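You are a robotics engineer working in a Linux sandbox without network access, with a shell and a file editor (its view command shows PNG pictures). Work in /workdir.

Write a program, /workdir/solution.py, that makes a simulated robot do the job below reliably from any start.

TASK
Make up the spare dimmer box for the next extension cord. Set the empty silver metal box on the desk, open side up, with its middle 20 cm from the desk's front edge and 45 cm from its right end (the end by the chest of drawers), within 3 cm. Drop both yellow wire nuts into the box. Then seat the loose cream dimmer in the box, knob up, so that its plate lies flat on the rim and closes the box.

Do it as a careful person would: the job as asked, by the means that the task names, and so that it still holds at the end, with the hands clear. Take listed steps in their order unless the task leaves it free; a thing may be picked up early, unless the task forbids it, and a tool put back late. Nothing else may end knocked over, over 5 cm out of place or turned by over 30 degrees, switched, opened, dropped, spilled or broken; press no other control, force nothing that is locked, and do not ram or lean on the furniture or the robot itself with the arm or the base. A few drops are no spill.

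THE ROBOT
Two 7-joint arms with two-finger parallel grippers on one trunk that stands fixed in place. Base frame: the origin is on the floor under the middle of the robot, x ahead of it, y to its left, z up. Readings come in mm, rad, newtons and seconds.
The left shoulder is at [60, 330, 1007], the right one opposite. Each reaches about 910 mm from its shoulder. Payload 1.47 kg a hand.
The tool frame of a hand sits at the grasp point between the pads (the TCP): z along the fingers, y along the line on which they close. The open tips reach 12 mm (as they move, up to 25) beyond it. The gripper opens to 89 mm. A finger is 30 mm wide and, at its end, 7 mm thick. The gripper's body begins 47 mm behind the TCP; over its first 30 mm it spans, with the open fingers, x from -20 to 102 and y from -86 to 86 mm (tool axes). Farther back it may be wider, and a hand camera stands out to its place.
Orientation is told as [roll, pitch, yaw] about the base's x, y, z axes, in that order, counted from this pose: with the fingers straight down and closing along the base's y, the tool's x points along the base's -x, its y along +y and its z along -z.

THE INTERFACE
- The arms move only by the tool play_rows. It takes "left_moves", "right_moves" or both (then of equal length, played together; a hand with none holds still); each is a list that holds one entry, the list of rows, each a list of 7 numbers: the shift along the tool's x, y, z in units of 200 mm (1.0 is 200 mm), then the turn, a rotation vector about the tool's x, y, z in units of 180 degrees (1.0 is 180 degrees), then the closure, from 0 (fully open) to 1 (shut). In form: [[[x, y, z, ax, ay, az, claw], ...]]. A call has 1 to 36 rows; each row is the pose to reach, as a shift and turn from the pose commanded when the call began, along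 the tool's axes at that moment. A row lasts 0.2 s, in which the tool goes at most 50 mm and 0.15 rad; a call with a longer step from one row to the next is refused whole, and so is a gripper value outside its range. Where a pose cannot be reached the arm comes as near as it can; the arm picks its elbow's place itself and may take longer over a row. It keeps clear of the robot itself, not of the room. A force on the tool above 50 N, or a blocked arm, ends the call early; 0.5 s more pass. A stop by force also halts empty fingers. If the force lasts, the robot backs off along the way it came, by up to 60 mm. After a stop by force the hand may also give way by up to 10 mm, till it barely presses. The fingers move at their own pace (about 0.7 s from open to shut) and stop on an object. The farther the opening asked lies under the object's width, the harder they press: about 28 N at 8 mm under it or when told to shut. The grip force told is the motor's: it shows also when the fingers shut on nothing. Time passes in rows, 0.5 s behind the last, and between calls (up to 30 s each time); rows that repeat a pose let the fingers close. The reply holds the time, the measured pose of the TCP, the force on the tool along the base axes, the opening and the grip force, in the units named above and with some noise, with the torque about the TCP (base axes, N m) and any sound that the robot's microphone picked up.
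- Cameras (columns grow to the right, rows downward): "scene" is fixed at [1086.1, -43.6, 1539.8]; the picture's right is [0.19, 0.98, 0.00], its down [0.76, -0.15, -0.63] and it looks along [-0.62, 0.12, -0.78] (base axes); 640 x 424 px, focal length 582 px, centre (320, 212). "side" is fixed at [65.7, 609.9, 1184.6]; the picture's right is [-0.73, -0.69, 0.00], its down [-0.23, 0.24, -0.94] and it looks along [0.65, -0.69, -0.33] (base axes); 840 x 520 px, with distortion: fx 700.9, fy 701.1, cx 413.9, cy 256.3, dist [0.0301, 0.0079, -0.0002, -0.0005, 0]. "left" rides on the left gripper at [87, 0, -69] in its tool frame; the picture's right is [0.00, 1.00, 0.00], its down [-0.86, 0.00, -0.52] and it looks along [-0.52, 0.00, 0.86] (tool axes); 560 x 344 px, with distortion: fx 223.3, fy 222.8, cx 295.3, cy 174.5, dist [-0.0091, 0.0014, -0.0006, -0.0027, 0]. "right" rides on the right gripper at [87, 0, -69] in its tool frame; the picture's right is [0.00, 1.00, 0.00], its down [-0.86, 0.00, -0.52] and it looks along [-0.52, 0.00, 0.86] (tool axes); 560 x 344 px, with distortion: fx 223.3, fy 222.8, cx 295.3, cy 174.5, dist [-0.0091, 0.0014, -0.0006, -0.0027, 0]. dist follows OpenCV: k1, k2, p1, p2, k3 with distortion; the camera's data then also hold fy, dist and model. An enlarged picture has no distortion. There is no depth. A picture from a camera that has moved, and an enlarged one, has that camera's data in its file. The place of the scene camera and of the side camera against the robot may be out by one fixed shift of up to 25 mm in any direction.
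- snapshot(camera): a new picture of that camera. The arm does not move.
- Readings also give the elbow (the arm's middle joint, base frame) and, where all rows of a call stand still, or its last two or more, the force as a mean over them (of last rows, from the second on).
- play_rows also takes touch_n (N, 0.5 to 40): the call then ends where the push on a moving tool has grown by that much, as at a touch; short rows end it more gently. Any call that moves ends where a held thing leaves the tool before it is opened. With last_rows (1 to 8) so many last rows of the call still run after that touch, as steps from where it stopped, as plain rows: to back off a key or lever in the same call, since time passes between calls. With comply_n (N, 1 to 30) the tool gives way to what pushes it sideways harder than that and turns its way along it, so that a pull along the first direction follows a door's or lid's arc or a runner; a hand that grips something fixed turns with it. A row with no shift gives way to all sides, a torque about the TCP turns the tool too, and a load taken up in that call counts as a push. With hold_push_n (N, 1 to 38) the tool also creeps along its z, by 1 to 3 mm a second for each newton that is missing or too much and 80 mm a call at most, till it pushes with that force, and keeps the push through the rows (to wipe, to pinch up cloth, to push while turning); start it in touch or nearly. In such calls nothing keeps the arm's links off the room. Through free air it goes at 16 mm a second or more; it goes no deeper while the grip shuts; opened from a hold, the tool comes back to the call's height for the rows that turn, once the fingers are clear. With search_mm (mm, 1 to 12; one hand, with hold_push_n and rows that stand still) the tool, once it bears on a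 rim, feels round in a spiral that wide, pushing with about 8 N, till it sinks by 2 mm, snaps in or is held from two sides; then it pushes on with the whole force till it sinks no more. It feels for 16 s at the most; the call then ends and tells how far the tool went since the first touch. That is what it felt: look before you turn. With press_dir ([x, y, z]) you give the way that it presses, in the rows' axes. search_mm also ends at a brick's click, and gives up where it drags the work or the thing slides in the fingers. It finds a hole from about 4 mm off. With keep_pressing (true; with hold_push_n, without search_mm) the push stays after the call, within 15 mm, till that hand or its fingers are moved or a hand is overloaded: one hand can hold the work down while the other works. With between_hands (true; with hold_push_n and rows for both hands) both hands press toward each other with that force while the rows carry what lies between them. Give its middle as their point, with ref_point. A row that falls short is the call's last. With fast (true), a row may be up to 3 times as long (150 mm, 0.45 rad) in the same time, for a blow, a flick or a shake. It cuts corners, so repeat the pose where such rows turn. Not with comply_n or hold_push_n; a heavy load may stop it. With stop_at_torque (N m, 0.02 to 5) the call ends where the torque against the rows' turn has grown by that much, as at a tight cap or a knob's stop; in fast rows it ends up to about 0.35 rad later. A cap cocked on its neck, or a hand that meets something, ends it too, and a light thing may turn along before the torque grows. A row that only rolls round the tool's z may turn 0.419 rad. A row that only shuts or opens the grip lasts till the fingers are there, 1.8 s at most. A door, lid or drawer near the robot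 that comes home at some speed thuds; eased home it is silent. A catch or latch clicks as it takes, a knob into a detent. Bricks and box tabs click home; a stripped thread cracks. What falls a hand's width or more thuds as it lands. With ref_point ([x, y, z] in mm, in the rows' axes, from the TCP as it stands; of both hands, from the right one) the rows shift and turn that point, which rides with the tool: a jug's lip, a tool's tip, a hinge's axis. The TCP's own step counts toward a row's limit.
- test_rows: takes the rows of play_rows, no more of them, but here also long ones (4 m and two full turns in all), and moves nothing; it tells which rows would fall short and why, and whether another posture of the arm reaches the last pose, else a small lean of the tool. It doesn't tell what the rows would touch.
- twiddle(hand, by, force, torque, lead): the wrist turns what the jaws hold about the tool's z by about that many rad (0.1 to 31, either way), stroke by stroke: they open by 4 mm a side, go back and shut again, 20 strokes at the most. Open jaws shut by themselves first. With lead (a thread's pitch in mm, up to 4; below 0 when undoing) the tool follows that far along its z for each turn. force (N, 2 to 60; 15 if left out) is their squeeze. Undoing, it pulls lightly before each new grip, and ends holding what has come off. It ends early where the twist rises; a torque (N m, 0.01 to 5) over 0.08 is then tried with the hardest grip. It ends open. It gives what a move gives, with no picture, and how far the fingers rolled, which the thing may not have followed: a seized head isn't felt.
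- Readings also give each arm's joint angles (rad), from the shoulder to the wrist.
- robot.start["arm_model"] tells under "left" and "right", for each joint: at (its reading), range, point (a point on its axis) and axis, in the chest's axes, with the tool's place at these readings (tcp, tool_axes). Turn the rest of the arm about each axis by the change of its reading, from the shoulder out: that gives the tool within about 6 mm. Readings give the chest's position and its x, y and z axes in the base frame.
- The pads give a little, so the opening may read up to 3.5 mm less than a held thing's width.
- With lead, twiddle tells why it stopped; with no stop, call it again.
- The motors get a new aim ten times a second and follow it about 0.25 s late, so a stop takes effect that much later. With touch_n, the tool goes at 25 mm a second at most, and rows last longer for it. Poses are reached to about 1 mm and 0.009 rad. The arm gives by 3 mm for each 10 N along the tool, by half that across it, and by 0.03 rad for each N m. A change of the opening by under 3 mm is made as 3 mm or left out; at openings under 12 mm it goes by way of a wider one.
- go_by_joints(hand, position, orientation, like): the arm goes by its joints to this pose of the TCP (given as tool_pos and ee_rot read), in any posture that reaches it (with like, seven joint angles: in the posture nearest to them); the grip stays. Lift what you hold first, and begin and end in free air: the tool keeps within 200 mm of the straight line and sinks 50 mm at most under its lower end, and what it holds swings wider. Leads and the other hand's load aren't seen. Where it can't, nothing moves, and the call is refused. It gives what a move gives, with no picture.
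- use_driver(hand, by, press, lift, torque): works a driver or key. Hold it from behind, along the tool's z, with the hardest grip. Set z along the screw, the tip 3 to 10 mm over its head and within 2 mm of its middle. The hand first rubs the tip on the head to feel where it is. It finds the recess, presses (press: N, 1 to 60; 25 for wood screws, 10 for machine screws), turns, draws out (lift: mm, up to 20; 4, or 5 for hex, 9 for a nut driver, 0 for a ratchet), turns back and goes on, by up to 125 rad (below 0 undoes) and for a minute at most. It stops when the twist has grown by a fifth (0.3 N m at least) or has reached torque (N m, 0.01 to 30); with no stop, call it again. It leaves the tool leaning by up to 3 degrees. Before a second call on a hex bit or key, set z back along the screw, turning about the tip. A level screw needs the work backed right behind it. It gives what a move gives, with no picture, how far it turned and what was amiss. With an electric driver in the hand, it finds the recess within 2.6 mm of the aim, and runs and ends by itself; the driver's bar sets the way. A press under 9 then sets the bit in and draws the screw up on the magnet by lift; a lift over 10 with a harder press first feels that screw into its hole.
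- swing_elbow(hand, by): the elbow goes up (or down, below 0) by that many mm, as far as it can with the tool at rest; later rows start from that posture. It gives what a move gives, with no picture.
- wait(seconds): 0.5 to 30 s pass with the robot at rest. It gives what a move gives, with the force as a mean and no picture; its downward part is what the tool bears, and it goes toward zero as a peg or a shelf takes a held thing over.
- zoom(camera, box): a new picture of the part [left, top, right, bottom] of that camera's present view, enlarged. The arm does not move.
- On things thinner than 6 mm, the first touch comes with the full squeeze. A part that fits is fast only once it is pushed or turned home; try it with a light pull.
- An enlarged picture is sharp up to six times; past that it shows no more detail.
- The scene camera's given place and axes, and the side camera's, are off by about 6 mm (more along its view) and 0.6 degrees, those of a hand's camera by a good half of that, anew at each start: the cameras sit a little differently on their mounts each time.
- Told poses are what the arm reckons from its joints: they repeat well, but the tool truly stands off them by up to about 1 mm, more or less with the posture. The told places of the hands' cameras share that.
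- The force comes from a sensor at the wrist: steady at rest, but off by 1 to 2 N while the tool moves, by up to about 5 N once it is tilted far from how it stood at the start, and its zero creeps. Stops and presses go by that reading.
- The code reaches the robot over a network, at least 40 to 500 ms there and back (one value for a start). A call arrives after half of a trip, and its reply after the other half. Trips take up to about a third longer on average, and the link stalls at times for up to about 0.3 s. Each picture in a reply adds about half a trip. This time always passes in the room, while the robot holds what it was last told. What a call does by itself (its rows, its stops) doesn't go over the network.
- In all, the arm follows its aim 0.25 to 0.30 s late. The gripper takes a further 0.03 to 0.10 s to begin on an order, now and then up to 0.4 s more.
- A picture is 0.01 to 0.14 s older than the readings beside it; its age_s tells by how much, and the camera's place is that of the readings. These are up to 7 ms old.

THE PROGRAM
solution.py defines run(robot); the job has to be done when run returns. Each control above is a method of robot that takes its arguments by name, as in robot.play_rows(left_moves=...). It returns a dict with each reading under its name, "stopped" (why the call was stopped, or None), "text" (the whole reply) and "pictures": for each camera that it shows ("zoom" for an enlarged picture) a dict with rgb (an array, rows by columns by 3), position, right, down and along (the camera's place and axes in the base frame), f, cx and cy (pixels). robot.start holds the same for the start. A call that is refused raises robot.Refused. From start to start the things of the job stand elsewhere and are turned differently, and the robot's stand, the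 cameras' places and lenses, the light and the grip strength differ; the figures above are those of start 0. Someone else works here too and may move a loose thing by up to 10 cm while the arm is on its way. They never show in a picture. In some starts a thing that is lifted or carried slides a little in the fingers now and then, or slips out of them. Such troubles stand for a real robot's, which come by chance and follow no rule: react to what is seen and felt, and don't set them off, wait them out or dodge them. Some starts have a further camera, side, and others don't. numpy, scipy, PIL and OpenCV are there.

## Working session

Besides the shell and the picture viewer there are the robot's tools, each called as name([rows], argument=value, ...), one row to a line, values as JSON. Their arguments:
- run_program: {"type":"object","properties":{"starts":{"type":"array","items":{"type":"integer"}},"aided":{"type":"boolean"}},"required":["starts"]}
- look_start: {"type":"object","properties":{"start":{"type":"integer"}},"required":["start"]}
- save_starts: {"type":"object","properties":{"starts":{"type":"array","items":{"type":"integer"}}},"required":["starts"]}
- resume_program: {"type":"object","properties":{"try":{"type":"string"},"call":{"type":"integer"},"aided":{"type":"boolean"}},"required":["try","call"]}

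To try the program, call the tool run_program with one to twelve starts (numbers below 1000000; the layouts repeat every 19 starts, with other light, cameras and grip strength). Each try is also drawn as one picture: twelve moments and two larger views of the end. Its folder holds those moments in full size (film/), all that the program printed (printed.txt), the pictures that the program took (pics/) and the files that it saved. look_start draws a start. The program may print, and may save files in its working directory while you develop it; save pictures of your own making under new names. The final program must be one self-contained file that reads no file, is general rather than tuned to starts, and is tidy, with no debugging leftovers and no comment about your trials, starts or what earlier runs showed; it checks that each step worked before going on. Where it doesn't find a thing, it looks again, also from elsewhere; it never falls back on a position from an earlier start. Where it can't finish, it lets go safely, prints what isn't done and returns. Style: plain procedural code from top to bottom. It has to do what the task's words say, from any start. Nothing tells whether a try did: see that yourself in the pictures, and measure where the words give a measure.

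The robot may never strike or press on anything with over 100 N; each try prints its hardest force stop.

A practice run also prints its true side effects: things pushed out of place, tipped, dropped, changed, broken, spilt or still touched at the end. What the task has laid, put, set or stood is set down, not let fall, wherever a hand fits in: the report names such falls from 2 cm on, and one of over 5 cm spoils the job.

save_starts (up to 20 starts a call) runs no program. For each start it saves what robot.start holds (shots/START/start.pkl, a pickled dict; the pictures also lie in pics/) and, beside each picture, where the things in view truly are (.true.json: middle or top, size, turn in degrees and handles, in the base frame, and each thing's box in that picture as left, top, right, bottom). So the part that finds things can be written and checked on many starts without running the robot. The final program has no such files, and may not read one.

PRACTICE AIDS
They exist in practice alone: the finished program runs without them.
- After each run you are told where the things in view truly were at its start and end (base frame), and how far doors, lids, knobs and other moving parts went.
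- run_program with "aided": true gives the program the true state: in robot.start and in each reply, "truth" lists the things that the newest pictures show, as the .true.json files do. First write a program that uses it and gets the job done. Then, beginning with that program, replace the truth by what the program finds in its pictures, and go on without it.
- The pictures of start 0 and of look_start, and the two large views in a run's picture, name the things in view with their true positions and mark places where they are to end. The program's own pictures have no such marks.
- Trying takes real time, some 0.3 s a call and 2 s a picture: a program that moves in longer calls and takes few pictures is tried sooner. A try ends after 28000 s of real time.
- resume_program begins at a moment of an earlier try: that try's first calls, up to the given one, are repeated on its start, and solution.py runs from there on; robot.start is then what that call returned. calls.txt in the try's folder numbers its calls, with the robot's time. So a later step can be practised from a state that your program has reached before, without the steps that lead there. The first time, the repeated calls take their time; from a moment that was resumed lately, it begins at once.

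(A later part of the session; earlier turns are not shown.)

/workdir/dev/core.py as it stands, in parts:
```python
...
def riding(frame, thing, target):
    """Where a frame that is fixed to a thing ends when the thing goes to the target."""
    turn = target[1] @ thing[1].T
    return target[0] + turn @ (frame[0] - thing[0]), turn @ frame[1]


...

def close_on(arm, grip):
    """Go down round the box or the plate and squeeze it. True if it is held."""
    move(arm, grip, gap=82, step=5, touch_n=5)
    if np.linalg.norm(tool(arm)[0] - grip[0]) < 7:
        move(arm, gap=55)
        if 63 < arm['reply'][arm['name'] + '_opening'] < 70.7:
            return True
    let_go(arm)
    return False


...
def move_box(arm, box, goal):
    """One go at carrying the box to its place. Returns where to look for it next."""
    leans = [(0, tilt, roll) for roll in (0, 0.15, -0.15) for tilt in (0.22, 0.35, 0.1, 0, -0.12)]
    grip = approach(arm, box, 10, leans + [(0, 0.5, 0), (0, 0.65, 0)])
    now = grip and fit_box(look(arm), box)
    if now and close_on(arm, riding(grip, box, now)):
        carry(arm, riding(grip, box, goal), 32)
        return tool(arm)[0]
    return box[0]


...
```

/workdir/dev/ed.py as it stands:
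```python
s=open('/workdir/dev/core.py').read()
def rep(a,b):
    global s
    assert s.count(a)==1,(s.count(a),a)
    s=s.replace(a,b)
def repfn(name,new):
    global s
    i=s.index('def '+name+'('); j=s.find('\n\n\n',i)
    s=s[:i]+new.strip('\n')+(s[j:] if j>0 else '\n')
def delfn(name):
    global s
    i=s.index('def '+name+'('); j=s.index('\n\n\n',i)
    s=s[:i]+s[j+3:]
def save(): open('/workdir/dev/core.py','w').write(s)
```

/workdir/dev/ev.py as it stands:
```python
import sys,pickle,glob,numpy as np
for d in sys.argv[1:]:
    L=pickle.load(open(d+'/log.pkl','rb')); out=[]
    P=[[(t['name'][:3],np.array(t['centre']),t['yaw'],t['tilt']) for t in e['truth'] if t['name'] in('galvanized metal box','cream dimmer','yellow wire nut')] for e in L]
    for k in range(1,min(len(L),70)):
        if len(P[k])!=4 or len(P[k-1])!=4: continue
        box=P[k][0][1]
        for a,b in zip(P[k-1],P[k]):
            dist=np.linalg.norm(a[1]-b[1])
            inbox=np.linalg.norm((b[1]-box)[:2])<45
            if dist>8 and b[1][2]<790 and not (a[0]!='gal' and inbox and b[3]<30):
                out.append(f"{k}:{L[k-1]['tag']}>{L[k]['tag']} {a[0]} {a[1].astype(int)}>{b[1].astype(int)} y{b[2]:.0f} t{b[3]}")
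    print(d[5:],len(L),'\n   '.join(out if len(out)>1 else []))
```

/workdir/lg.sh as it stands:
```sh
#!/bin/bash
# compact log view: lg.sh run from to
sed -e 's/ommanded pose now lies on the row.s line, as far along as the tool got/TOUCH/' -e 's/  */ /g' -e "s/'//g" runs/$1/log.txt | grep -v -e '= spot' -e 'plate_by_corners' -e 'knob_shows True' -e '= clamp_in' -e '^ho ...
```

run_program(starts=[2000,2001,2002,2003,2004,2005,2006,2007,2008,2009,2010,2011], aided=true)

```text
start 2000: the program ran to its end; ended at 256 s after 151 calls; force stops 0; side effects: none; picture: runs/026_start2000/film.png
truly, at the start (base frame, mm): galvanized metal box middle [761.0, 431.0, 780.0], turned -90.0 degrees; desk front strip top [650.0, 450.0, 760.0], turned -90.0 degrees; yellow wire nut middle [750.0, 170.0, 769.0], turned -45.0 degrees; yellow wire nut middle [578.0, -194.0, 769.0], turned 92.0 degrees; cream dimmer middle [596.0, -321.0, 773.0], turned 128.0 degrees; cream dimmer knob middle [596.0, -321.0, 794.0], turned to 0.0 degrees (shut 0.0, open 300.0); spare dimmer lead middle [649.0, -372.0, 762.0]; spare dimmer lead middle [632.0, -385.0, 762.0]
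truly, at the end (base frame, mm): galvanized metal box middle [797.0, 422.0, 780.0], turned -99.0 degrees; desk front strip top [650.0, 450.0, 760.0], turned -90.0 degrees; yellow wire nut middle [750.0, 170.0, 769.0], turned -45.0 degrees; yellow wire nut middle [578.0, -194.0, 769.0], turned 92.0 degrees; cream dimmer middle [596.0, -321.0, 773.0], turned 128.0 degrees; cream dimmer knob middle [596.0, -321.0, 794.0], turned to 0.0 degrees (shut 0.0, open 300.0); spare dimmer lead middle [632.0, -385.0, 762.0]; spare dimmer lead middle [649.0, -372.0, 762.0]
truly, parts that move: cream dimmer knob turns from 0 (shut) to 300 (open) degrees: 0 at the start, 0 to 0 on the way, 0 at the end; first plate screw turns from 1080 (shut) to 0 (open) degrees: -0 at the start, -0 to -0 on the way, -0 at the end; second plate screw turns from 1080 (shut) to 0 (open) degrees: -0 at the start, -0 to -0 on the way, -0 at the end; clamp strap slides from 2 (shut) to 0 (open) mm: 0.1 at the start, 0.1 to 0.1 on the way, 0.1 at the end; near clamp screw turns from 720 (shut) to 0 (open) degrees: -0 at the start, -0 to -0 on the way, 0 at the end; far clamp screw turns from 720 (shut) to 0 (open) degrees: -0 at the start, -0 to -0 on the way, 0 at the end; wire stripper handle turns from 0 (shut) to 18 (open) degrees: 0 at the start, 0 to 0 on the way, 0 at the end; white dimmer knob turns from 0 (shut) to 300 (open) degrees: -0 at the start, -0 to -0 on the way, 0 at the end
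Stopped, as too many attempts failed. Not done: set the box in its place; drop both wire nuts into the box; seat the dimmer.

start 2001: the program ran to its end; ended at 175 s after 115 calls; force stops 0; side effects: none; picture: runs/026_start2001/film.png
truly, at the start (base frame, mm): galvanized metal box middle [705.0, 344.0, 780.0], turned -90.0 degrees; desk front strip top [600.0, 350.0, 760.0], turned -90.0 degrees; yellow wire nut middle [502.0, 261.0, 769.0], turned 18.0 degrees; yellow wire nut middle [550.0, -39.0, 769.0], turned 43.0 degrees; cream dimmer middle [604.0, -220.0, 773.0], turned -41.0 degrees; spare dimmer lead middle [542.0, -181.0, 762.0]; spare dimmer lead middle [556.0, -165.0, 762.0]; cream dimmer knob middle [604.0, -220.0, 794.0], turned to 0.0 degrees (shut 0.0, open 300.0)
truly, at the end (base frame, mm): galvanized metal box middle [663.0, -67.0, 780.0], turned 0.0 degrees; desk front strip top [600.0, 350.0, 760.0], turned -90.0 degrees; yellow wire nut middle [673.0, -45.0, 768.0], turned -98.0 degrees; yellow wire nut middle [687.0, -74.0, 772.0], turned 43.0 degrees; cream dimmer middle [655.0, -67.0, 793.0], turned 1.0 degrees; second plate screw middle [613.0, -67.0, 806.0], turned to 0.0 degrees (shut 1080.0, open 0.0); cream dimmer knob middle [655.0, -67.0, 814.0], turned to 0.0 degrees (shut 0.0, open 300.0); spare dimmer lead middle [610.0, -80.0, 776.0]
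truly, parts that move: cream dimmer knob turns from 0 (shut) to 300 (open) degrees: 0 at the start, 0 to 0 on the way, 0 at the end; second plate screw turns from 1080 (shut) to 0 (open) degrees: -0 at the start, -0 to -0 on the way, 0 at the end; first plate screw turns from 1080 (shut) to 0 (open) degrees: -0 at the start, -0 to -0 on the way, -0 at the end; clamp strap slides from 2 (shut) to 0 (open) mm: 0.1 at the start, 0.1 to 0.1 on the way, 0.1 at the end; near clamp screw turns from 720 (shut) to 0 (open) degrees: -0 at the start, -0 to -0 on the way, 0 at the end; far clamp screw turns from 720 (shut) to 0 (open) degrees: -0 at the start, -0 to -0 on the way, 0 at the end; wire stripper handle turns from 0 (shut) to 18 (open) degrees: 0 at the start, 0 to 0 on the way, 0 at the end; white dimmer knob turns from 0 (shut) to 300 (open) degrees: 0 at the start, 0 to 0 on the way, 0 at the end
Done: the box is in its place, with both wire nuts in it and the dimmer seated.

start 2002: the program ran to its end; ended at 176 s after 102 calls; force stops 0; side effects: none; picture: runs/026_start2002/film.png
truly, at the start (base frame, mm): galvanized metal box middle [715.0, 261.0, 780.0], turned -90.0 degrees; desk front strip top [600.0, 400.0, 760.0], turned -90.0 degrees; yellow wire nut middle [615.0, 271.0, 769.0], turned -170.0 degrees; yellow wire nut middle [473.0, -132.0, 769.0], turned -106.0 degrees; cream dimmer middle [563.0, -267.0, 773.0], turned 180.0 degrees; cream dimmer knob middle [563.0, -267.0, 794.0], turned to 0.0 degrees (shut 0.0, open 300.0); spare dimmer lead middle [636.0, -257.0, 762.0]; spare dimmer lead middle [636.0, -278.0, 762.0]
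truly, at the end (base frame, mm): galvanized metal box middle [667.0, -15.0, 780.0], turned 0.0 degrees; desk front strip top [600.0, 400.0, 760.0], turned -90.0 degrees; yellow wire nut middle [699.0, -23.0, 768.0], turned 63.0 degrees; yellow wire nut middle [692.0, -4.0, 772.0], turned -103.0 degrees; cream dimmer middle [660.0, -15.0, 793.0], turned 0.0 degrees; second plate screw middle [619.0, -15.0, 806.0], turned to 0.0 degrees (shut 1080.0, open 0.0)
truly, parts that move: cream dimmer knob turns from 0 (shut) to 300 (open) degrees: 0 at the start, 0 to 0 on the way, 0 at the end; second plate screw turns from 1080 (shut) to 0 (open) degrees: -0 at the start, -0 to -0 on the way, 0 at the end; first plate screw turns from 1080 (shut) to 0 (open) degrees: -0 at the start, -0 to -0 on the way, -0 at the end; near clamp screw turns from 720 (shut) to 0 (open) degrees: -0 at the start, -0 to -0 on the way, 0 at the end; clamp strap slides from 2 (shut) to 0 (open) mm: 0.1 at the start, 0.1 to 0.1 on the way, 0.1 at the end; far clamp screw turns from 720 (shut) to 0 (open) degrees: -0 at the start, -0 to -0 on the way, 0 at the end; wire stripper handle turns from 0 (shut) to 18 (open) degrees: 0 at the start, 0 to 0 on the way, 0 at the end
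Done: the box is in its place, with both wire nuts in it and the dimmer seated.

start 2003: the program ran to its end; ended at 219 s after 138 calls; force stops 0; side effects: none; picture: runs/026_start2003/film.png
truly, at the start (base frame, mm): galvanized metal box middle [655.0, 365.0, 780.0], turned -90.0 degrees; desk front strip top [600.0, 350.0, 760.0], turned -90.0 degrees; yellow wire nut middle [493.0, 258.0, 769.0], turned 133.0 degrees; yellow wire nut middle [470.0, -170.0, 769.0], turned 26.0 degrees; cream dimmer middle [669.0, -278.0, 773.0], turned -4.0 degrees; clamp strap middle [655.0, 306.0, 785.0], slid to 0.1 (shut 2.0, open 0.0); spare dimmer lead middle [597.0, -263.0, 762.0]; second plate screw middle [628.0, -276.0, 786.0], turned to -0.0 degrees (shut 1080.0, open 0.0)
truly, at the end (base frame, mm): galvanized metal box middle [665.0, -67.0, 780.0], turned 0.0 degrees; desk front strip top [600.0, 350.0, 760.0], turned -90.0 degrees; yellow wire nut middle [689.0, -58.0, 772.0], turned -107.0 degrees; yellow wire nut middle [696.0, -65.0, 768.0], turned 132.0 degrees; cream dimmer middle [658.0, -67.0, 793.0], turned 1.0 degrees; second plate screw middle [616.0, -67.0, 806.0], turned to 0.0 degrees (shut 1080.0, open 0.0); cream dimmer knob middle [658.0, -67.0, 814.0], turned to 0.0 degrees (shut 0.0, open 300.0); spare dimmer lead middle [628.0, -77.0, 771.0]; spare dimmer lead middle [611.0, -56.0, 776.0]
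truly, parts that move: clamp strap slides from 2 (shut) to 0 (open) mm: 0.1 at the start, 0.1 to 0.1 on the way, 0.1 at the end; second plate screw turns from 1080 (shut) to 0 (open) degrees: -0 at the start, -0 to -0 on the way, 0 at the end; cream dimmer knob turns from 0 (shut) to 300 (open) degrees: 0 at the start, 0 to 0 on the way, 0 at the end; first plate screw turns from 1080 (shut) to 0 (open) degrees: -0 at the start, -0 to -0 on the way, 0 at the end; near clamp screw turns from 720 (shut) to 0 (open) degrees: -0 at the start, -0 to -0 on the way, 0 at the end; far clamp screw turns from 720 (shut) to 0 (open) degrees: -0 at the start, -0 to -0 on the way, 0 at the end; near clamp screw turns from 720 (shut) to 0 (open) degrees: -0 at the start, -0 to -0 on the way, 0 at the end; near clamp screw turns from 720 (shut) to 0 (open) degrees: 0 at the start, 0 to 0 on the way, 0 at the end
Done: the box is in its place, with both wire nuts in it and the dimmer seated.

start 2004: the program ran to its end; ended at 188 s after 128 calls; force stops 0; side effects: none; picture: runs/026_start2004/film.png
truly, at the start (base frame, mm): galvanized metal box middle [657.0, 190.0, 780.0], turned -90.0 degrees; desk front strip top [600.0, 400.0, 760.0], turned -90.0 degrees; yellow wire nut middle [522.0, 144.0, 769.0], turned 19.0 degrees; yellow wire nut middle [472.0, -330.0, 769.0], turned -7.0 degrees; cream dimmer middle [582.0, -389.0, 773.0], turned -27.0 degrees; spare dimmer lead middle [522.0, -347.0, 762.0]; spare dimmer lead middle [512.0, -365.0, 762.0]; cream dimmer knob middle [582.0, -389.0, 794.0], turned to 0.0 degrees (shut 0.0, open 300.0); clamp strap middle [657.0, 131.0, 785.0], slid to 0.1 (shut 2.0, open 0.0)
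truly, at the end (base frame, mm): galvanized metal box middle [666.0, -17.0, 780.0], turned 0.0 degrees; desk front strip top [600.0, 400.0, 760.0], turned -90.0 degrees; yellow wire nut middle [690.0, -5.0, 768.0], turned 91.0 degrees; yellow wire nut middle [692.0, -25.0, 768.0], turned -98.0 degrees; cream dimmer middle [659.0, -17.0, 793.0], turned 0.0 degrees; second plate screw middle [617.0, -17.0, 806.0], turned to 0.0 degrees (shut 1080.0, open 0.0)
truly, parts that move: cream dimmer knob turns from 0 (shut) to 300 (open) degrees: 0 at the start, 0 to 0 on the way, 0 at the end; clamp strap slides from 2 (shut) to 0 (open) mm: 0.1 at the start, 0.1 to 0.1 on the way, 0.1 at the end; second plate screw turns from 1080 (shut) to 0 (open) degrees: -0 at the start, -0 to -0 on the way, 0 at the end; first plate screw turns from 1080 (shut) to 0 (open) degrees: -0 at the start, -0 to -0 on the way, -0 at the end; near clamp screw turns from 720 (shut) to 0 (open) degrees: -0 at the start, -0 to -0 on the way, 0 at the end; far clamp screw turns from 720 (shut) to 0 (open) degrees: -0 at the start, -0 to -0 on the way, 0 at the end
Done: the box is in its place, with both wire nuts in it and the dimmer seated.

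start 2005: the program ran to its end; ended at 169 s after 95 calls; force stops 0; side effects: none; picture: runs/026_start2005/film.png
truly, at the start (base frame, mm): galvanized metal box middle [696.0, 219.0, 780.0], turned -90.0 degrees; desk front strip top [650.0, 400.0, 760.0], turned -90.0 degrees; yellow wire nut middle [557.0, -38.0, 769.0], turned -142.0 degrees; yellow wire nut middle [611.0, 64.0, 769.0], turned 147.0 degrees; cream dimmer middle [601.0, -225.0, 773.0], turned 112.0 degrees; first plate screw middle [585.0, -187.0, 786.0], turned to -0.0 degrees (shut 1080.0, open 0.0); near clamp screw middle [685.0, 160.0, 787.0], turned to -0.0 degrees (shut 720.0, open 0.0); clamp strap middle [696.0, 160.0, 785.0], slid to 0.1 (shut 2.0, open 0.0); cream dimmer knob middle [601.0, -225.0, 794.0], turned to 0.0 degrees (shut 0.0, open 300.0); far clamp screw middle [707.0, 160.0, 787.0], turned to -0.0 degrees (shut 720.0, open 0.0); second plate screw middle [617.0, -263.0, 786.0], turned to -0.0 degrees (shut 1080.0, open 0.0); spare dimmer lead middle [619.0, -296.0, 762.0]; spare dimmer lead middle [638.0, -289.0, 762.0]; extension cord middle [870.0, 247.0, 764.0]; extension cord middle [910.0, 384.0, 766.0]
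truly, at the end (base frame, mm): galvanized metal box middle [717.0, -16.0, 780.0], turned 1.0 degrees; desk front strip top [650.0, 400.0, 760.0], turned -90.0 degrees; yellow wire nut middle [740.0, -23.0, 772.0], turned -137.0 degrees; yellow wire nut middle [743.0, -4.0, 772.0], turned 146.0 degrees; cream dimmer middle [710.0, -16.0, 793.0], turned 1.0 degrees; second plate screw middle [668.0, -16.0, 806.0], turned to -0.0 degrees (shut 1080.0, open 0.0)
truly, parts that move: first plate screw turns from 1080 (shut) to 0 (open) degrees: -0 at the start, -0 to -0 on the way, -0 at the end; near clamp screw turns from 720 (shut) to 0 (open) degrees: -0 at the start, -0 to -0 on the way, 0 at the end; clamp strap slides from 2 (shut) to 0 (open) mm: 0.1 at the start, 0.1 to 0.1 on the way, 0.1 at the end; cream dimmer knob turns from 0 (shut) to 300 (open) degrees: 0 at the start, 0 to 0 on the way, 0 at the end; far clamp screw turns from 720 (shut) to 0 (open) degrees: -0 at the start, -0 to -0 on the way, 0 at the end; second plate screw turns from 1080 (shut) to 0 (open) degrees: -0 at the start, -0 to -0 on the way, -0 at the end; wire stripper handle turns from 0 (shut) to 18 (open) degrees: 0 at the start, 0 to 0 on the way, 0 at the end
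Done: the box is in its place, with both wire nuts in it and the dimmer seated.

start 2006: the program ran to its end; ended at 171 s after 97 calls; force stops 0; side effects: none; picture: runs/026_start2006/film.png
truly, at the start (base frame, mm): galvanized metal box middle [619.0, 401.0, 780.0], turned -90.0 degrees; desk front strip top [600.0, 450.0, 760.0], turned -90.0 degrees; yellow wire nut middle [644.0, 202.0, 769.0], turned 49.0 degrees; yellow wire nut middle [700.0, -231.0, 769.0], turned 54.0 degrees; cream dimmer middle [515.0, -204.0, 773.0], turned 111.0 degrees; first plate screw middle [500.0, -165.0, 786.0], turned to -0.0 degrees (shut 1080.0, open 0.0); cream dimmer knob middle [515.0, -204.0, 794.0], turned to 0.0 degrees (shut 0.0, open 300.0); second plate screw middle [530.0, -243.0, 786.0], turned to -0.0 degrees (shut 1080.0, open 0.0); spare dimmer lead middle [551.0, -268.0, 762.0]; spare dimmer lead middle [531.0, -276.0, 762.0]; near clamp screw middle [608.0, 342.0, 787.0], turned to -0.0 degrees (shut 720.0, open 0.0); clamp strap middle [619.0, 342.0, 785.0], slid to 0.1 (shut 2.0, open 0.0); far clamp screw middle [631.0, 342.0, 787.0], turned to -0.0 degrees (shut 720.0, open 0.0); short screwdriver middle [790.0, -168.0, 769.0], turned -82.0 degrees; string light bundle middle [846.0, 38.0, 782.0], turned -78.0 degrees
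truly, at the end (base frame, mm): galvanized metal box middle [666.0, 30.0, 780.0], turned 0.0 degrees; desk front strip top [600.0, 450.0, 760.0], turned -90.0 degrees; yellow wire nut middle [692.0, 41.0, 772.0], turned 45.0 degrees; yellow wire nut middle [690.0, 22.0, 772.0], turned 47.0 degrees; cream dimmer middle [659.0, 30.0, 793.0], turned 0.0 degrees; second plate screw middle [618.0, 30.0, 806.0], turned to -0.0 degrees (shut 1080.0, open 0.0); cream dimmer knob middle [659.0, 30.0, 814.0], turned to 0.0 degrees (shut 0.0, open 300.0); spare dimmer lead middle [630.0, 49.0, 772.0]
truly, parts that move: first plate screw turns from 1080 (shut) to 0 (open) degrees: -0 at the start, -0 to -0 on the way, -0 at the end; cream dimmer knob turns from 0 (shut) to 300 (open) degrees: 0 at the start, 0 to 0 on the way, 0 at the end; second plate screw turns from 1080 (shut) to 0 (open) degrees: -0 at the start, -0 to -0 on the way, -0 at the end; near clamp screw turns from 720 (shut) to 0 (open) degrees: -0 at the start, -0 to -0 on the way, 0 at the end; clamp strap slides from 2 (shut) to 0 (open) mm: 0.1 at the start, 0.1 to 0.1 on the way, 0.1 at the end; far clamp screw turns from 720 (shut) to 0 (open) degrees: -0 at the start, -0 to -0 on the way, 0 at the end; near clamp screw turns from 720 (shut) to 0 (open) degrees: -0 at the start, -0 to -0 on the way, -0 at the end; near clamp screw turns from 720 (shut) to 0 (open) degrees: 0 at the start, 0 to 0 on the way, 0 at the end
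Done: the box is in its place, with both wire nuts in it and the dimmer seated.

start 2007: the program ran to its end; ended at 175 s after 97 calls; force stops 0; side effects: none; picture: runs/026_start2007/film.png
truly, at the start (base frame, mm): galvanized metal box middle [743.0, 233.0, 780.0], turned -90.0 degrees; desk front strip top [650.0, 450.0, 760.0], turned -90.0 degrees; yellow wire nut middle [712.0, 131.0, 769.0], turned 157.0 degrees; yellow wire nut middle [517.0, 102.0, 769.0], turned -131.0 degrees; cream dimmer middle [738.0, -233.0, 773.0], turned 103.0 degrees
truly, at the end (base frame, mm): galvanized metal box middle [713.0, 31.0, 780.0], turned 0.0 degrees; desk front strip top [650.0, 450.0, 760.0], turned -90.0 degrees; yellow wire nut middle [737.0, 21.0, 772.0], turned 160.0 degrees; yellow wire nut middle [737.0, 41.0, 772.0], turned -135.0 degrees; cream dimmer middle [705.0, 31.0, 793.0], turned 0.0 degrees
truly, parts that move: cream dimmer knob turns from 0 (shut) to 300 (open) degrees: 0 at the start, 0 to 0 on the way, 0 at the end; first plate screw turns from 1080 (shut) to 0 (open) degrees: -0 at the start, -0 to -0 on the way, -0 at the end; second plate screw turns from 1080 (shut) to 0 (open) degrees: -0 at the start, -0 to -0 on the way, -0 at the end; near clamp screw turns from 720 (shut) to 0 (open) degrees: -0 at the start, -0 to -0 on the way, 0 at the end; clamp strap slides from 2 (shut) to 0 (open) mm: 0.1 at the start, 0.1 to 0.1 on the way, 0.1 at the end; far clamp screw turns from 720 (shut) to 0 (open) degrees: -0 at the start, -0 to -0 on the way, 0 at the end; wire stripper handle turns from 0 (shut) to 18 (open) degrees: 0 at the start, 0 to 0 on the way, 0 at the end
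Done: the box is in its place, with both wire nuts in it and the dimmer seated.

start 2008: the program ran to its end; ended at 154 s after 102 calls; force stops 0; side effects: none; picture: runs/026_start2008/film.png
truly, at the start (base frame, mm): galvanized metal box middle [722.0, 193.0, 780.0], turned -90.0 degrees; desk front strip top [650.0, 400.0, 760.0], turned -90.0 degrees; yellow wire nut middle [698.0, 293.0, 769.0], turned -1.0 degrees; yellow wire nut middle [736.0, 91.0, 769.0], turned 24.0 degrees; cream dimmer middle [571.0, -285.0, 773.0], turned 126.0 degrees; cream dimmer knob middle [571.0, -285.0, 794.0], turned to 0.0 degrees (shut 0.0, open 300.0); spare dimmer lead middle [605.0, -350.0, 762.0]; spare dimmer lead middle [622.0, -338.0, 762.0]; clamp strap middle [722.0, 134.0, 785.0], slid to 0.1 (shut 2.0, open 0.0)
truly, at the end (base frame, mm): galvanized metal box middle [716.0, -17.0, 780.0], turned 0.0 degrees; desk front strip top [650.0, 400.0, 760.0], turned -90.0 degrees; yellow wire nut middle [739.0, -7.0, 772.0], turned -5.0 degrees; yellow wire nut middle [740.0, -25.0, 772.0], turned 24.0 degrees; cream dimmer middle [709.0, -17.0, 793.0], turned 0.0 degrees
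truly, parts that move: cream dimmer knob turns from 0 (shut) to 300 (open) degrees: 0 at the start, 0 to 0 on the way, 0 at the end; clamp strap slides from 2 (shut) to 0 (open) mm: 0.1 at the start, 0.1 to 0.1 on the way, 0.1 at the end; first plate screw turns from 1080 (shut) to 0 (open) degrees: -0 at the start, -0 to -0 on the way, -0 at the end; second plate screw turns from 1080 (shut) to 0 (open) degrees: -0 at the start, -0 to -0 on the way, 0 at the end; near clamp screw turns from 720 (shut) to 0 (open) degrees: -0 at the start, -0 to -0 on the way, 0 at the end; far clamp screw turns from 720 (shut) to 0 (open) degrees: -0 at the start, -0 to -0 on the way, 0 at the end; wire stripper handle turns from 0 (shut) to 18 (open) degrees: 0 at the start, 0 to 0 on the way, 0 at the end; spinner wheel turns from 0 (shut) to 360 (open) degrees: -0 at the start, -0 to -0 on the way, -0 at the end
Done: the box is in its place, with both wire nuts in it and the dimmer seated.

start 2009: the program ran to its end; ended at 203 s after 130 calls; force stops 0; side effects: none; picture: runs/026_start2009/film.png
truly, at the start (base frame, mm): galvanized metal box middle [682.0, 276.0, 780.0], turned -90.0 degrees; desk front strip top [650.0, 450.0, 760.0], turned -90.0 degrees; yellow wire nut middle [517.0, 4.0, 769.0], turned -110.0 degrees; yellow wire nut middle [561.0, -48.0, 769.0], turned 101.0 degrees; cream dimmer middle [623.0, -227.0, 773.0], turned 87.0 degrees; cream dimmer knob middle [623.0, -227.0, 794.0], turned to 0.0 degrees (shut 0.0, open 300.0); clamp strap middle [682.0, 217.0, 785.0], slid to 0.1 (shut 2.0, open 0.0); spare dimmer lead middle [609.0, -299.0, 762.0]
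truly, at the end (base frame, mm): galvanized metal box middle [717.0, 29.0, 780.0], turned -1.0 degrees; desk front strip top [650.0, 450.0, 760.0], turned -90.0 degrees; yellow wire nut middle [741.0, 42.0, 772.0], turned -107.0 degrees; yellow wire nut middle [742.0, 19.0, 772.0], turned 101.0 degrees; cream dimmer middle [710.0, 29.0, 793.0], turned -1.0 degrees; second plate screw middle [669.0, 30.0, 806.0], turned to 0.0 degrees (shut 1080.0, open 0.0); cream dimmer knob middle [710.0, 29.0, 814.0], turned to 0.0 degrees (shut 0.0, open 300.0); spare dimmer lead middle [680.0, 51.0, 772.0]
truly, parts that move: cream dimmer knob turns from 0 (shut) to 300 (open) degrees: 0 at the start, 0 to 0 on the way, 0 at the end; clamp strap slides from 2 (shut) to 0 (open) mm: 0.1 at the start, 0.1 to 0.1 on the way, 0.1 at the end; first plate screw turns from 1080 (shut) to 0 (open) degrees: -0 at the start, -0 to -0 on the way, 0 at the end; second plate screw turns from 1080 (shut) to 0 (open) degrees: -0 at the start, -0 to -0 on the way, 0 at the end; near clamp screw turns from 720 (shut) to 0 (open) degrees: -0 at the start, -0 to -0 on the way, 0 at the end; far clamp screw turns from 720 (shut) to 0 (open) degrees: -0 at the start, -0 to -0 on the way, 0 at the end
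Done: the box is in its place, with both wire nuts in it and the dimmer seated.

start 2010: the program ran to its end; ended at 169 s after 94 calls; force stops 0; side effects: none; picture: runs/026_start2010/film.png
truly, at the start (base frame, mm): galvanized metal box middle [560.0, 126.0, 780.0], turned -90.0 degrees; desk front strip top [550.0, 350.0, 760.0], turned -90.0 degrees; yellow wire nut middle [672.0, 145.0, 769.0], turned -64.0 degrees; yellow wire nut middle [479.0, -195.0, 769.0], turned 135.0 degrees; cream dimmer middle [590.0, -359.0, 773.0], turned -39.0 degrees; second plate screw middle [558.0, -333.0, 786.0], turned to -0.0 degrees (shut 1080.0, open 0.0); spare dimmer lead middle [540.0, -305.0, 762.0]; spare dimmer lead middle [527.0, -322.0, 762.0]; cream dimmer knob middle [590.0, -359.0, 794.0], turned to 0.0 degrees (shut 0.0, open 300.0); near clamp screw middle [549.0, 67.0, 787.0], turned to -0.0 degrees (shut 720.0, open 0.0); clamp strap middle [560.0, 67.0, 785.0], slid to 0.1 (shut 2.0, open 0.0); far clamp screw middle [572.0, 67.0, 787.0], turned to -0.0 degrees (shut 720.0, open 0.0); first plate screw middle [622.0, -385.0, 786.0], turned to -0.0 degrees (shut 1080.0, open 0.0); short screwdriver middle [740.0, -268.0, 769.0], turned -82.0 degrees
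truly, at the end (base frame, mm): galvanized metal box middle [615.0, -72.0, 780.0], turned -1.0 degrees; desk front strip top [550.0, 350.0, 760.0], turned -90.0 degrees; yellow wire nut middle [639.0, -60.0, 772.0], turned -66.0 degrees; yellow wire nut middle [639.0, -82.0, 772.0], turned 134.0 degrees; cream dimmer middle [608.0, -72.0, 793.0], turned -1.0 degrees; second plate screw middle [566.0, -71.0, 806.0], turned to 0.0 degrees (shut 1080.0, open 0.0); cream dimmer knob middle [608.0, -72.0, 814.0], turned to 0.0 degrees (shut 0.0, open 300.0); spare dimmer lead middle [576.0, -92.0, 772.0]; first plate screw middle [649.0, -72.0, 806.0], turned to 0.0 degrees (shut 1080.0, open 0.0); spare dimmer lead middle [578.0, -54.0, 772.0]
truly, parts that move: second plate screw turns from 1080 (shut) to 0 (open) degrees: -0 at the start, -0 to -0 on the way, 0 at the end; cream dimmer knob turns from 0 (shut) to 300 (open) degrees: 0 at the start, 0 to 0 on the way, 0 at the end; near clamp screw turns from 720 (shut) to 0 (open) degrees: -0 at the start, -0 to -0 on the way, 0 at the end; clamp strap slides from 2 (shut) to 0 (open) mm: 0.1 at the start, 0.1 to 0.1 on the way, 0.1 at the end; far clamp screw turns from 720 (shut) to 0 (open) degrees: -0 at the start, -0 to -0 on the way, 0 at the end; first plate screw turns from 1080 (shut) to 0 (open) degrees: -0 at the start, -0 to -0 on the way, 0 at the end; wire stripper handle turns from 0 (shut) to 18 (open) degrees: 0 at the start, 0 to 0 on the way, 0 at the end; near clamp screw turns from 720 (shut) to 0 (open) degrees: -0 at the start, -0 to -0 on the way, -0 at the end
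Done: the box is in its place, with both wire nuts in it and the dimmer seated.

start 2011: the program ran to its end; ended at 186 s after 95 calls; force stops 0; side effects: none; picture: runs/026_start2011/film.png
truly, at the start (base frame, mm): galvanized metal box middle [736.0, 269.0, 780.0], turned -90.0 degrees; desk front strip top [650.0, 450.0, 760.0], turned -90.0 degrees; yellow wire nut middle [558.0, 4.0, 769.0], turned -27.0 degrees; yellow wire nut middle [519.0, 182.0, 769.0], turned -38.0 degrees; cream dimmer middle [618.0, -153.0, 773.0], turned 43.0 degrees; cream dimmer knob middle [618.0, -153.0, 794.0], turned to 0.0 degrees (shut 0.0, open 300.0); second plate screw middle [588.0, -181.0, 786.0], turned to -0.0 degrees (shut 1080.0, open 0.0); first plate screw middle [648.0, -125.0, 786.0], turned to -0.0 degrees (shut 1080.0, open 0.0); spare dimmer lead middle [557.0, -195.0, 762.0]; spare dimmer lead middle [572.0, -210.0, 762.0]; near clamp screw middle [725.0, 210.0, 787.0], turned to -0.0 degrees (shut 720.0, open 0.0); short screwdriver middle [840.0, -168.0, 769.0], turned -82.0 degrees; clamp strap middle [736.0, 210.0, 785.0], slid to 0.1 (shut 2.0, open 0.0); far clamp screw middle [748.0, 210.0, 787.0], turned to -0.0 degrees (shut 720.0, open 0.0)
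truly, at the end (base frame, mm): galvanized metal box middle [716.0, 31.0, 780.0], turned 0.0 degrees; desk front strip top [650.0, 450.0, 760.0], turned -90.0 degrees; yellow wire nut middle [739.0, 21.0, 772.0], turned -23.0 degrees; yellow wire nut middle [739.0, 42.0, 772.0], turned -52.0 degrees; cream dimmer middle [709.0, 31.0, 793.0], turned 0.0 degrees
truly, parts that move: cream dimmer knob turns from 0 (shut) to 300 (open) degrees: 0 at the start, 0 to 0 on the way, 0 at the end; second plate screw turns from 1080 (shut) to 0 (open) degrees: -0 at the start, -0 to -0 on the way, -0 at the end; first plate screw turns from 1080 (shut) to 0 (open) degrees: -0 at the start, -0 to -0 on the way, 0 at the end; near clamp screw turns from 720 (shut) to 0 (open) degrees: -0 at the start, -0 to -0 on the way, 0 at the end; clamp strap slides from 2 (shut) to 0 (open) mm: 0.1 at the start, 0.1 to 0.1 on the way, 0.1 at the end; far clamp screw turns from 720 (shut) to 0 (open) degrees: -0 at the start, -0 to -0 on the way, 0 at the end; wire stripper handle turns from 0 (shut) to 18 (open) degrees: 0 at the start, 0 to 0 on the way, 0 at the end
Done: the box is in its place, with both wire nuts in it and the dimmer seated.
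```

```bash
cd /workdir && W=230 ./lg.sh 026_start2000 18 50; python3 dev/ev.py runs/026_*
```

```text
18 reach l OK t 26.0 [ 537. 280.3 1117.3 0. -0.5 -0. ] e [ 0.3 0.3 -0.4] F [-0.8, 0.1, -0.4] o 88.7 Q [-0.2, -0.4, 0.3, 2.2, 0.1, 0.9, 0.0] E [2, 299, 1296]
19  LOOK 8 surveys [(gal, [761, 431, 780], -90, 0), (yel, [750, 170, 769], -45, 0), (yel, [578, -194, 769], 92, 0), (cre, [596, -321, 773], 128, 0)]
20 reach l OK t 29.3 [707.2 436.2 871.8 -0. -0.4 0. ] e [-1.3 -0.1 -0.8] F [0.0, 0.4, -0.2] o 88.7 Q [-0.3, 0.5, 0.2, 1.8, -0.0, 0.4, -0.2] E [238, 382, 1240]
21  LOOK 9 inspect_box [(gal, [761, 431, 780], -90, 0), (yel, [750, 170, 769], -45, 0), (yel, [578, -194, 769], 92, 0), (cre, [596, -321, 773], 128, 0)]
22  = fit_edges (<[761.3 437.8 801.5] [ 0. -0. -90.4]>, 0.80)
23  = in_place False
24 reach l OK t 33.3 [763. 435.5 846.8 0.15 -0.22 -1.57] e [ 0.2 -0.1 -0.1] F [0.0, 0.5, 0.3] o 88.7 Q [-0.5, 1.0, 0.5, 1.1, -0.2, 1.1, -1.7] E [308, 439, 1130]
25  LOOK 10 move_box [(gal, [761, 431, 780], -90, 0), (yel, [750, 170, 769], -45, 0), (yel, [578, -194, 769], 92, 0), (cre, [596, -321, 773], 128, 0)]
26  = fit_edges (<[761.5 438.1 801.4] [ -0. -0. -90.5]>, 0.92)
27 close_on l OK t 36.7 [763. 435.4 791.5 0.15 -0.22 -1.58] e [ 0.1 -0.6 -0.3] F [-0.1, 0.4, -0.1] o 82.1 Q [-0.5, 1.1, 0.5, 1.1, -0.2, 1.0, -1.7] E [313, 444, 1112]
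28 close_on l OK t 37.8 [763. 435.5 791.9 0.15 -0.22 -1.58] e F [0.3, 0.1, 0.7] o 72.0 Q [-0.5, 1.1, 0.5, 1.1, -0.2, 1.0, -1.7] E [314, 443, 1112]
29 let_go l OK t 38.9 [762.9 435.4 791.7 0.15 -0.22 -1.58] e F [0.1, 0.2, 0.0] o 88.7 Q [-0.5, 1.1, 0.5, 1.1, -0.2, 1.0, -1.7] E [314, 443, 1112]
30 let_go l OK t 40.3 [762.7 435.4 847.4 0.15 -0.22 -1.58] e [-0.2 0. 0.7] F [-0.2, 0.1, -0.1] o 88.7 Q [-0.5, 1.0, 0.5, 1.1, -0.2, 1.1, -1.7] E [306, 439, 1132]
31  = close_on False
32 reach l OK t 44.0 [708.2 437.8 872.2 -0. -0.4 0. ] e [ 0.2 0. -0.4] F [-0.5, 0.1, 0.2] o 88.7 Q [-0.3, 0.5, 0.2, 1.8, -0.0, 0.5, -0.2] E [238, 383, 1239]
33  LOOK 11 inspect_box [(gal, [764, 431, 780], -91, 0), (yel, [750, 170, 769], -45, 0), (yel, [578, -194, 769], 92, 0), (cre, [596, -321, 773], 128, 0)]
34  = fit_edges (<[763.9 437.6 801.6] [ 0. 0. -91.]>, 0.84)
35  = in_place False
36 reach l OK t 48.1 [765.6 435.5 846.8 0.15 -0.22 -1.58] e [ 0.2 0.1 -0.1] F [-0.3, 0.0, 0.1] o 88.7 Q [-0.5, 1.0, 0.5, 1.0, -0.2, 1.1, -1.7] E [310, 435, 1128]
37  LOOK 12 move_box [(gal, [764, 431, 780], -91, 0), (yel, [750, 170, 769], -45, 0), (yel, [578, -194, 769], 92, 0), (cre, [596, -321, 773], 128, 0)]
38  = fit_edges (<[764.5 437.8 801.4] [ -0. -0. -91.]>, 0.88)
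39 close_on l OK t 51.6 [766.3 435.9 791.6 0.15 -0.22 -1.59] e [ 0.4 0.3 -0.2] F [-0.1, 0.2, 0.1] o 82.1 Q [-0.5, 1.1, 0.5, 1.1, -0.2, 1.0, -1.7] E [317, 440, 1107]
40 close_on l OK t 52.7 [766.2 436.2 792.3 0.15 -0.22 -1.59] e F [0.3, 0.6, 1.0] o 72.0 Q [-0.5, 1.1, 0.5, 1.0, -0.2, 1.0, -1.7] E [318, 439, 1105]
41 let_go l OK t 53.7 [765.7 436.2 791.8 0.15 -0.22 -1.59] e F [-0.4, 0.0, 0.1] o 88.7 Q [-0.5, 1.1, 0.5, 1.1, -0.2, 1.0, -1.7] E [317, 441, 1109]
42 let_go l OK t 55.2 [766.3 435.7 847.1 0.15 -0.22 -1.59] e [ 0.6 -0.5 0.3] F [0.0, 0.5, 0.3] o 88.7 Q [-0.5, 1.0, 0.5, 1.0, -0.2, 1.1, -1.7] E [310, 436, 1128]
43  = close_on False
44 reach l OK t 59.1 [709.8 438.2 872.6 -0.01 -0.4 0. ] e [-0.8 0.6 0. ] F [-0.6, 0.0, 0.0] o 88.7 Q [-0.4, 0.5, 0.2, 1.8, -0.0, 0.5, -0.2] E [239, 387, 1237]
45  LOOK 13 inspect_box [(gal, [767, 430, 780], -91, 0), (yel, [750, 170, 769], -45, 0), (yel, [578, -194, 769], 92, 0), (cre, [596, -321, 773], 128, 0)]
46  = fit_edges (<[767.4 437. 801.7] [-0. -0. 88.6]>, 0.88)
47  = in_place False
48 reach l OK t 63.3 [769.2 435.1 846.7 0.15 -0.22 -1.6 ] e [ 0.4 0.3 -0.3] F [0.2, 0.5, 0.1] o 88.7 Q [-0.5, 1.0, 0.6, 1.0, -0.2, 1.1, -1.7] E [313, 436, 1121]
49  LOOK 14 move_box [(gal, [767, 430, 780], -91, 0), (yel, [750, 170, 769], -45, 0), (yel, [578, -194, 769], 92, 0), (cre, [596, -321, 773], 128, 0)]
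50  = fit_edges (<[767.7 437.3 801.5] [ -0. -0. -91.4]>, 0.84)
026_start2000 47 
026_start2001 38 11:move_box>inspect_box gal [705 344 780]>[668 -40 780] y-5 t0
   14:move_box>inspect_box gal [668 -40 780]>[663 -69 780] y0 t0
   18:pick_nut>inspect_box yel [502 261 769]>[658  84 765] y110 t96
   23:drop_nut>inspect_box yel [649 -69 828]>[675 -58 768] y107 t96
   28:drop_nut>inspect_box yel [675 -58 768]>[674 -45 768] y-98 t96
026_start2002 31 11:move_box>inspect_box gal [715 261 780]>[664 -17 780] y0 t0
   15:pick_nut>inspect_box yel [615 271 769]>[696 -24 768] y8 t96
026_start2003 45 11:move_box>inspect_box gal [655 365 780]>[664 -28 780] y-6 t0
   14:move_box>inspect_box gal [664 -28 780]>[664 -66 780] y0 t0
   18:pick_nut>inspect_box yel [493 258 769]>[656  66 765] y91 t96
   22:pick_nut>inspect_box yel [656  66 765]>[577  34 769] y-111 t0
   26:pick_nut>inspect_box yel [577  34 769]>[566 -38 769] y-111 t0
   35:pick_nut>inspect_box yel [ 470 -170  769]>[696 -64 768] y132 t96
026_start2004 41 11:move_box>inspect_box gal [657 190 780]>[664 -18 780] y0 t0
   15:pick_nut>inspect_box yel [522 144 769]>[543 120 765] y41 t96
   20:drop_nut>inspect_box yel [649 -18 823]>[688  -5 768] y92 t96
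   25:pick_nut>inspect_box yel [ 472 -330  769]>[ 677 -106  765] y-153 t96
   31:drop_nut>inspect_box yel [649 -17 825]>[689 -25 768] y-98 t96
026_start2005 31 
026_start2006 31 
026_start2007 32 
026_start2008 31 
026_start2009 41 12:move_box>inspect_box gal [682 276 780]>[689 239 780] y-76 t0
   15:move_box>inspect_box gal [689 239 780]>[697 175 780] y-52 t0
   18:move_box>inspect_box gal [697 175 780]>[708  72 780] y-13 t0
   21:move_box>inspect_box gal [708  72 780]>[715  32 780] y-1 t0
026_start2010 31 
026_start2011 31 
```

View /workdir/runs/026_start2000/film.png

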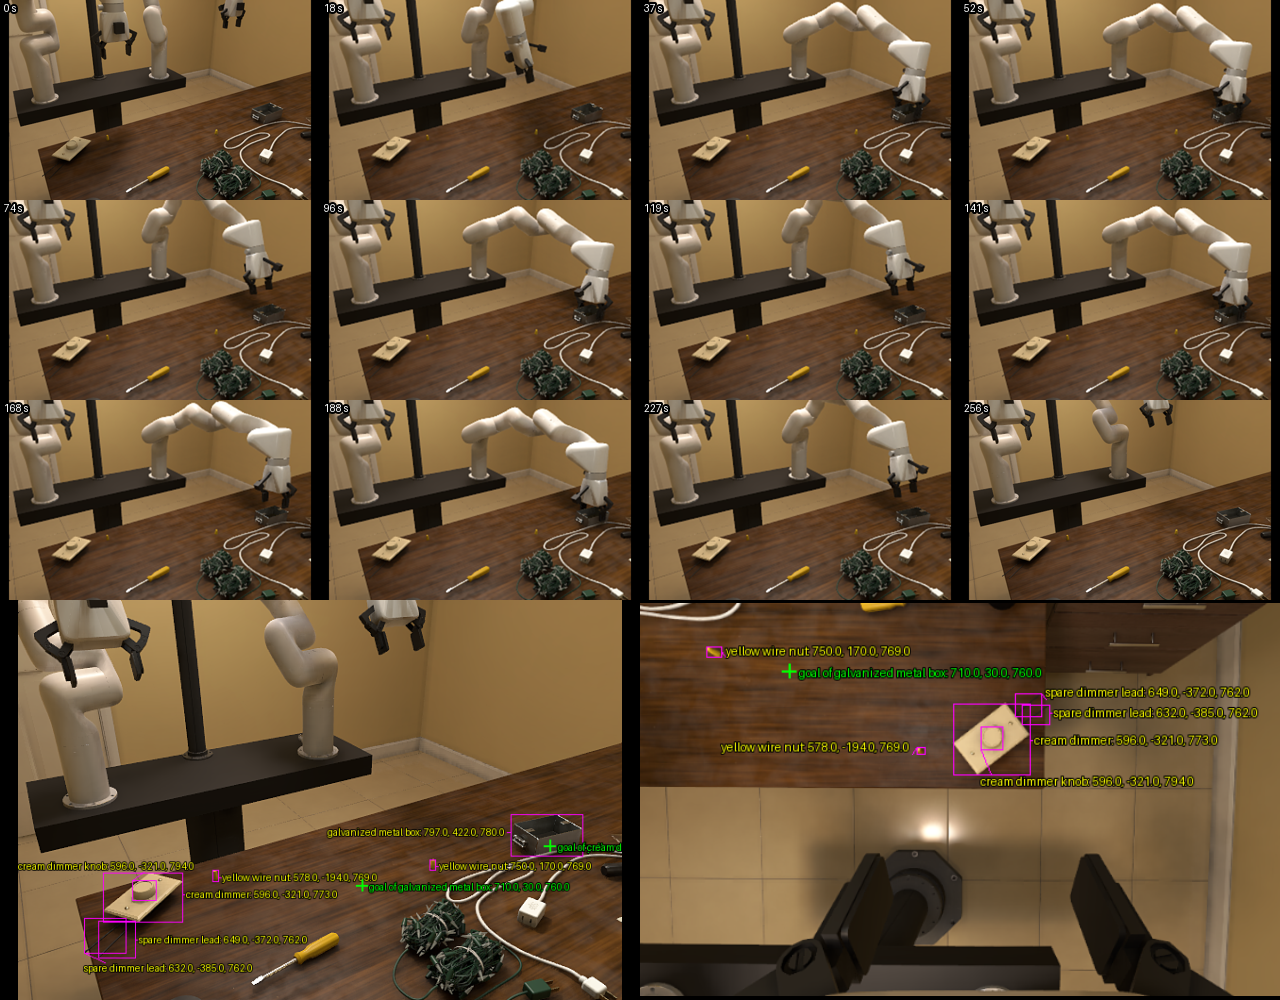

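```bash
cd /workdir/dev && python3 - <<'E'
from ed import *
rep('''def close_on(arm, grip):
    """Go down round the box or the plate and squeeze it. True if it is held."""''','''def close_on(arm, grip, widest=70.7):
    """Go down round the box or the plate and squeeze it. True if it is held."""''')
rep("""if 63 < arm['reply'][arm['name'] + '_opening'] < 70.7:""","""if 63 < arm['reply'][arm['name'] + '_opening'] < widest:""")
rep("close_on(arm, riding(grip, box, now)):","close_on(arm, riding(grip, box, now), widest=76):")
save()
E
cd /workdir; cat dev/core.py dev/hooks.py > solution.py; W=200 ./lg.sh 026_start2009 26 62 | grep -v -e LOOK -e fit_edges | cut -c1-190; grep -h "^close_on" runs/0{08,09,1,2}*/log.txt | grep -v "o 8[0-9]" | sed -e 's/.* o \([0-9.]*\).*/\1/' | sort -n | uniq -c | awk '{printf "%s:%s ",$2,$1}'
```

```text
27  = in_place False
28 reach l OK t 38.6 [682.5 281.9 845.6 -0. -0.22 -1.57] e [-0.3 0.4 -0.2] F [-0.3, 0.1, -0.1] o 88.8 Q [-0.4, 0.7, 0.6, 1.5, -0.2, 1.0, -1.4] E [279, 401, 1195]
31 close_on l OK t 42.1 [682.6 281.7 791.7 0. -0.21 -1.57] e [ 0.4 -0.2 0.3] F [0.2, 0.0, -0.2] o 82.0 Q [-0.4, 0.8, 0.6, 1.5, -0.2, 0.9, -1.4] E [293, 403, 1176]
32 close_on l OK t 43.2 [682.7 282.1 791. 0. -0.21 -1.57] e F [0.4, -0.1, 0.1] o 68.0 Q [-0.4, 0.8, 0.6, 1.5, -0.2, 0.9, -1.4] E [293, 403, 1176]
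33  = close_on True
34 bring l NOT t 45.5 [692.7 184.9 823.8 -0. -0.22 -0.95] e [-15.5 152.9 0.6] F [0.1, 0.0, -0.2] [-0.03, 0.0, 0.0] o 54.7 e held thing left the tool; the commanded pose is now the measured o
35 let_go l OK t 46.9 [692.8 185.3 823.8 -0. -0.22 -0.95] e F [0.2, -0.1, -0.1] o 88.8 Q [-0.2, 0.7, 0.4, 1.6, -0.2, 0.8, -0.7] E [286, 343, 1199]
36 let_go l OK t 48.4 [692.9 184.6 879.4 -0. -0.22 -0.95] e [ 0.1 -0.7 0.6] F [0.0, 0.2, -0.5] o 88.8 Q [-0.2, 0.6, 0.5, 1.5, -0.1, 0.9, -0.7] E [270, 343, 1216]
37 reach l OK t 50.9 [639.2 185. 872.1 -0. -0.4 -0. ] e [-0.4 0.4 -0.5] F [-0.3, 0.1, 0.1] o 88.8 Q [0.2, 0.3, 0.1, 2.1, -0.3, 0.4, 0.5] E [199, 301, 1267]
39 reach l OK t 52.7 [635.5 244.3 872.4 0.01 -0.4 0. ] e [-0.1 -0.3 -0.2] F [0.0, -0.2, -0.2] o 88.8 Q [0.1, 0.3, 0.1, 2.1, -0.3, 0.4, 0.4] E [191, 317, 1274]
42  = in_place False
43 reach l OK t 56.2 [688.6 244.5 846.6 0. -0.22 -1.31] e [0.1 0.1 0.5] F [0.0, 0.1, 0.0] o 88.8 Q [-0.3, 0.7, 0.5, 1.5, -0.1, 0.9, -1.2] E [277, 376, 1204]
46 close_on l OK t 59.8 [687.9 244.9 791.2 0. -0.22 -1.31] e [ 0. -0.3 0.1] F [-0.1, 0.2, -0.3] o 82.0 Q [-0.3, 0.8, 0.5, 1.6, -0.2, 0.8, -1.2] E [294, 378, 1184]
47 close_on l OK t 60.9 [687.9 244.9 791.3 -0. -0.22 -1.31] e F [-0.1, 0.5, -0.1] o 68.5 Q [-0.3, 0.8, 0.5, 1.6, -0.2, 0.8, -1.2] E [294, 378, 1184]
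48  = close_on True
49 bring l NOT t 63.1 [699.3 127.3 823.5 -0. -0.22 -0.58] e [-8.9 95.3 0.3] F [0.1, -0.2, -0.2] [0.01, 0.01, -0.01] o 54.7 e held thing left the tool; the commanded pose is now the measured 
50 let_go l OK t 64.4 [699.5 127.6 823.4 0. -0.22 -0.58] e F [0.1, -0.1, -0.1] o 88.8 Q [0.1, 0.7, 0.3, 1.5, -0.2, 0.7, -0.2] E [287, 296, 1195]
51 let_go l OK t 66.0 [699.4 127.5 878.9 0. -0.22 -0.58] e [-0.1 -0.1 0.5] F [0.4, -0.3, -0.3] o 88.8 Q [0.1, 0.6, 0.3, 1.5, -0.1, 0.8, -0.2] E [271, 299, 1213]
52 reach l OK t 67.9 [645.6 127. 872.4 -0. -0.4 0. ] e [-0.5 -0.5 -0.2] F [0.1, -0.3, -0.4] o 88.8 Q [0.4, 0.4, -0.0, 1.9, -0.3, 0.4, 0.6] E [211, 275, 1258]
54 reach l OK t 69.5 [640.8 180.3 872.7 0. -0.4 0. ] e [0.7 0.8 0.1] F [0.3, 0.2, 0.0] o 88.8 Q [0.3, 0.3, -0.0, 2.0, -0.3, 0.4, 0.5] E [200, 292, 1267]
57  = in_place False
58 reach l OK t 72.4 [693.8 178.5 846.2 0. -0.22 -0.89] e [-0.1 -0.5 0.1] F [0.0, 0.0, 0.2] o 88.8 Q [-0.1, 0.6, 0.4, 1.6, -0.1, 0.8, -0.6] E [277, 331, 1210]
61 close_on l OK t 75.8 [693.1 179.3 791.1 -0. -0.22 -0.89] e [-0.1 0.2 -0.1] F [0.1, -0.2, 0.3] o 82.0 Q [-0.1, 0.7, 0.3, 1.6, -0.1, 0.7, -0.6] E [294, 330, 1190]
62 close_on l OK t 77.3 [693.2 179.2 791.3 -0. -0.22 -0.89] e F [-0.2, 0.3, 1.1] o 68.5 Q [-0.1, 0.7, 0.3, 1.6, -0.1, 0.7, -0.6] E [294, 330, 1190]
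67.8:3 67.9:4 68.0:53 68.1:18 68.4:1 68.5:3 68.6:13 68.7:24 68.8:54 68.9:52 69.2:10 69.3:1 71.2:1 71.3:1 71.5:9 71.6:8 72.0:7 grep: runs/008*/log.txt: No such file or directory
```

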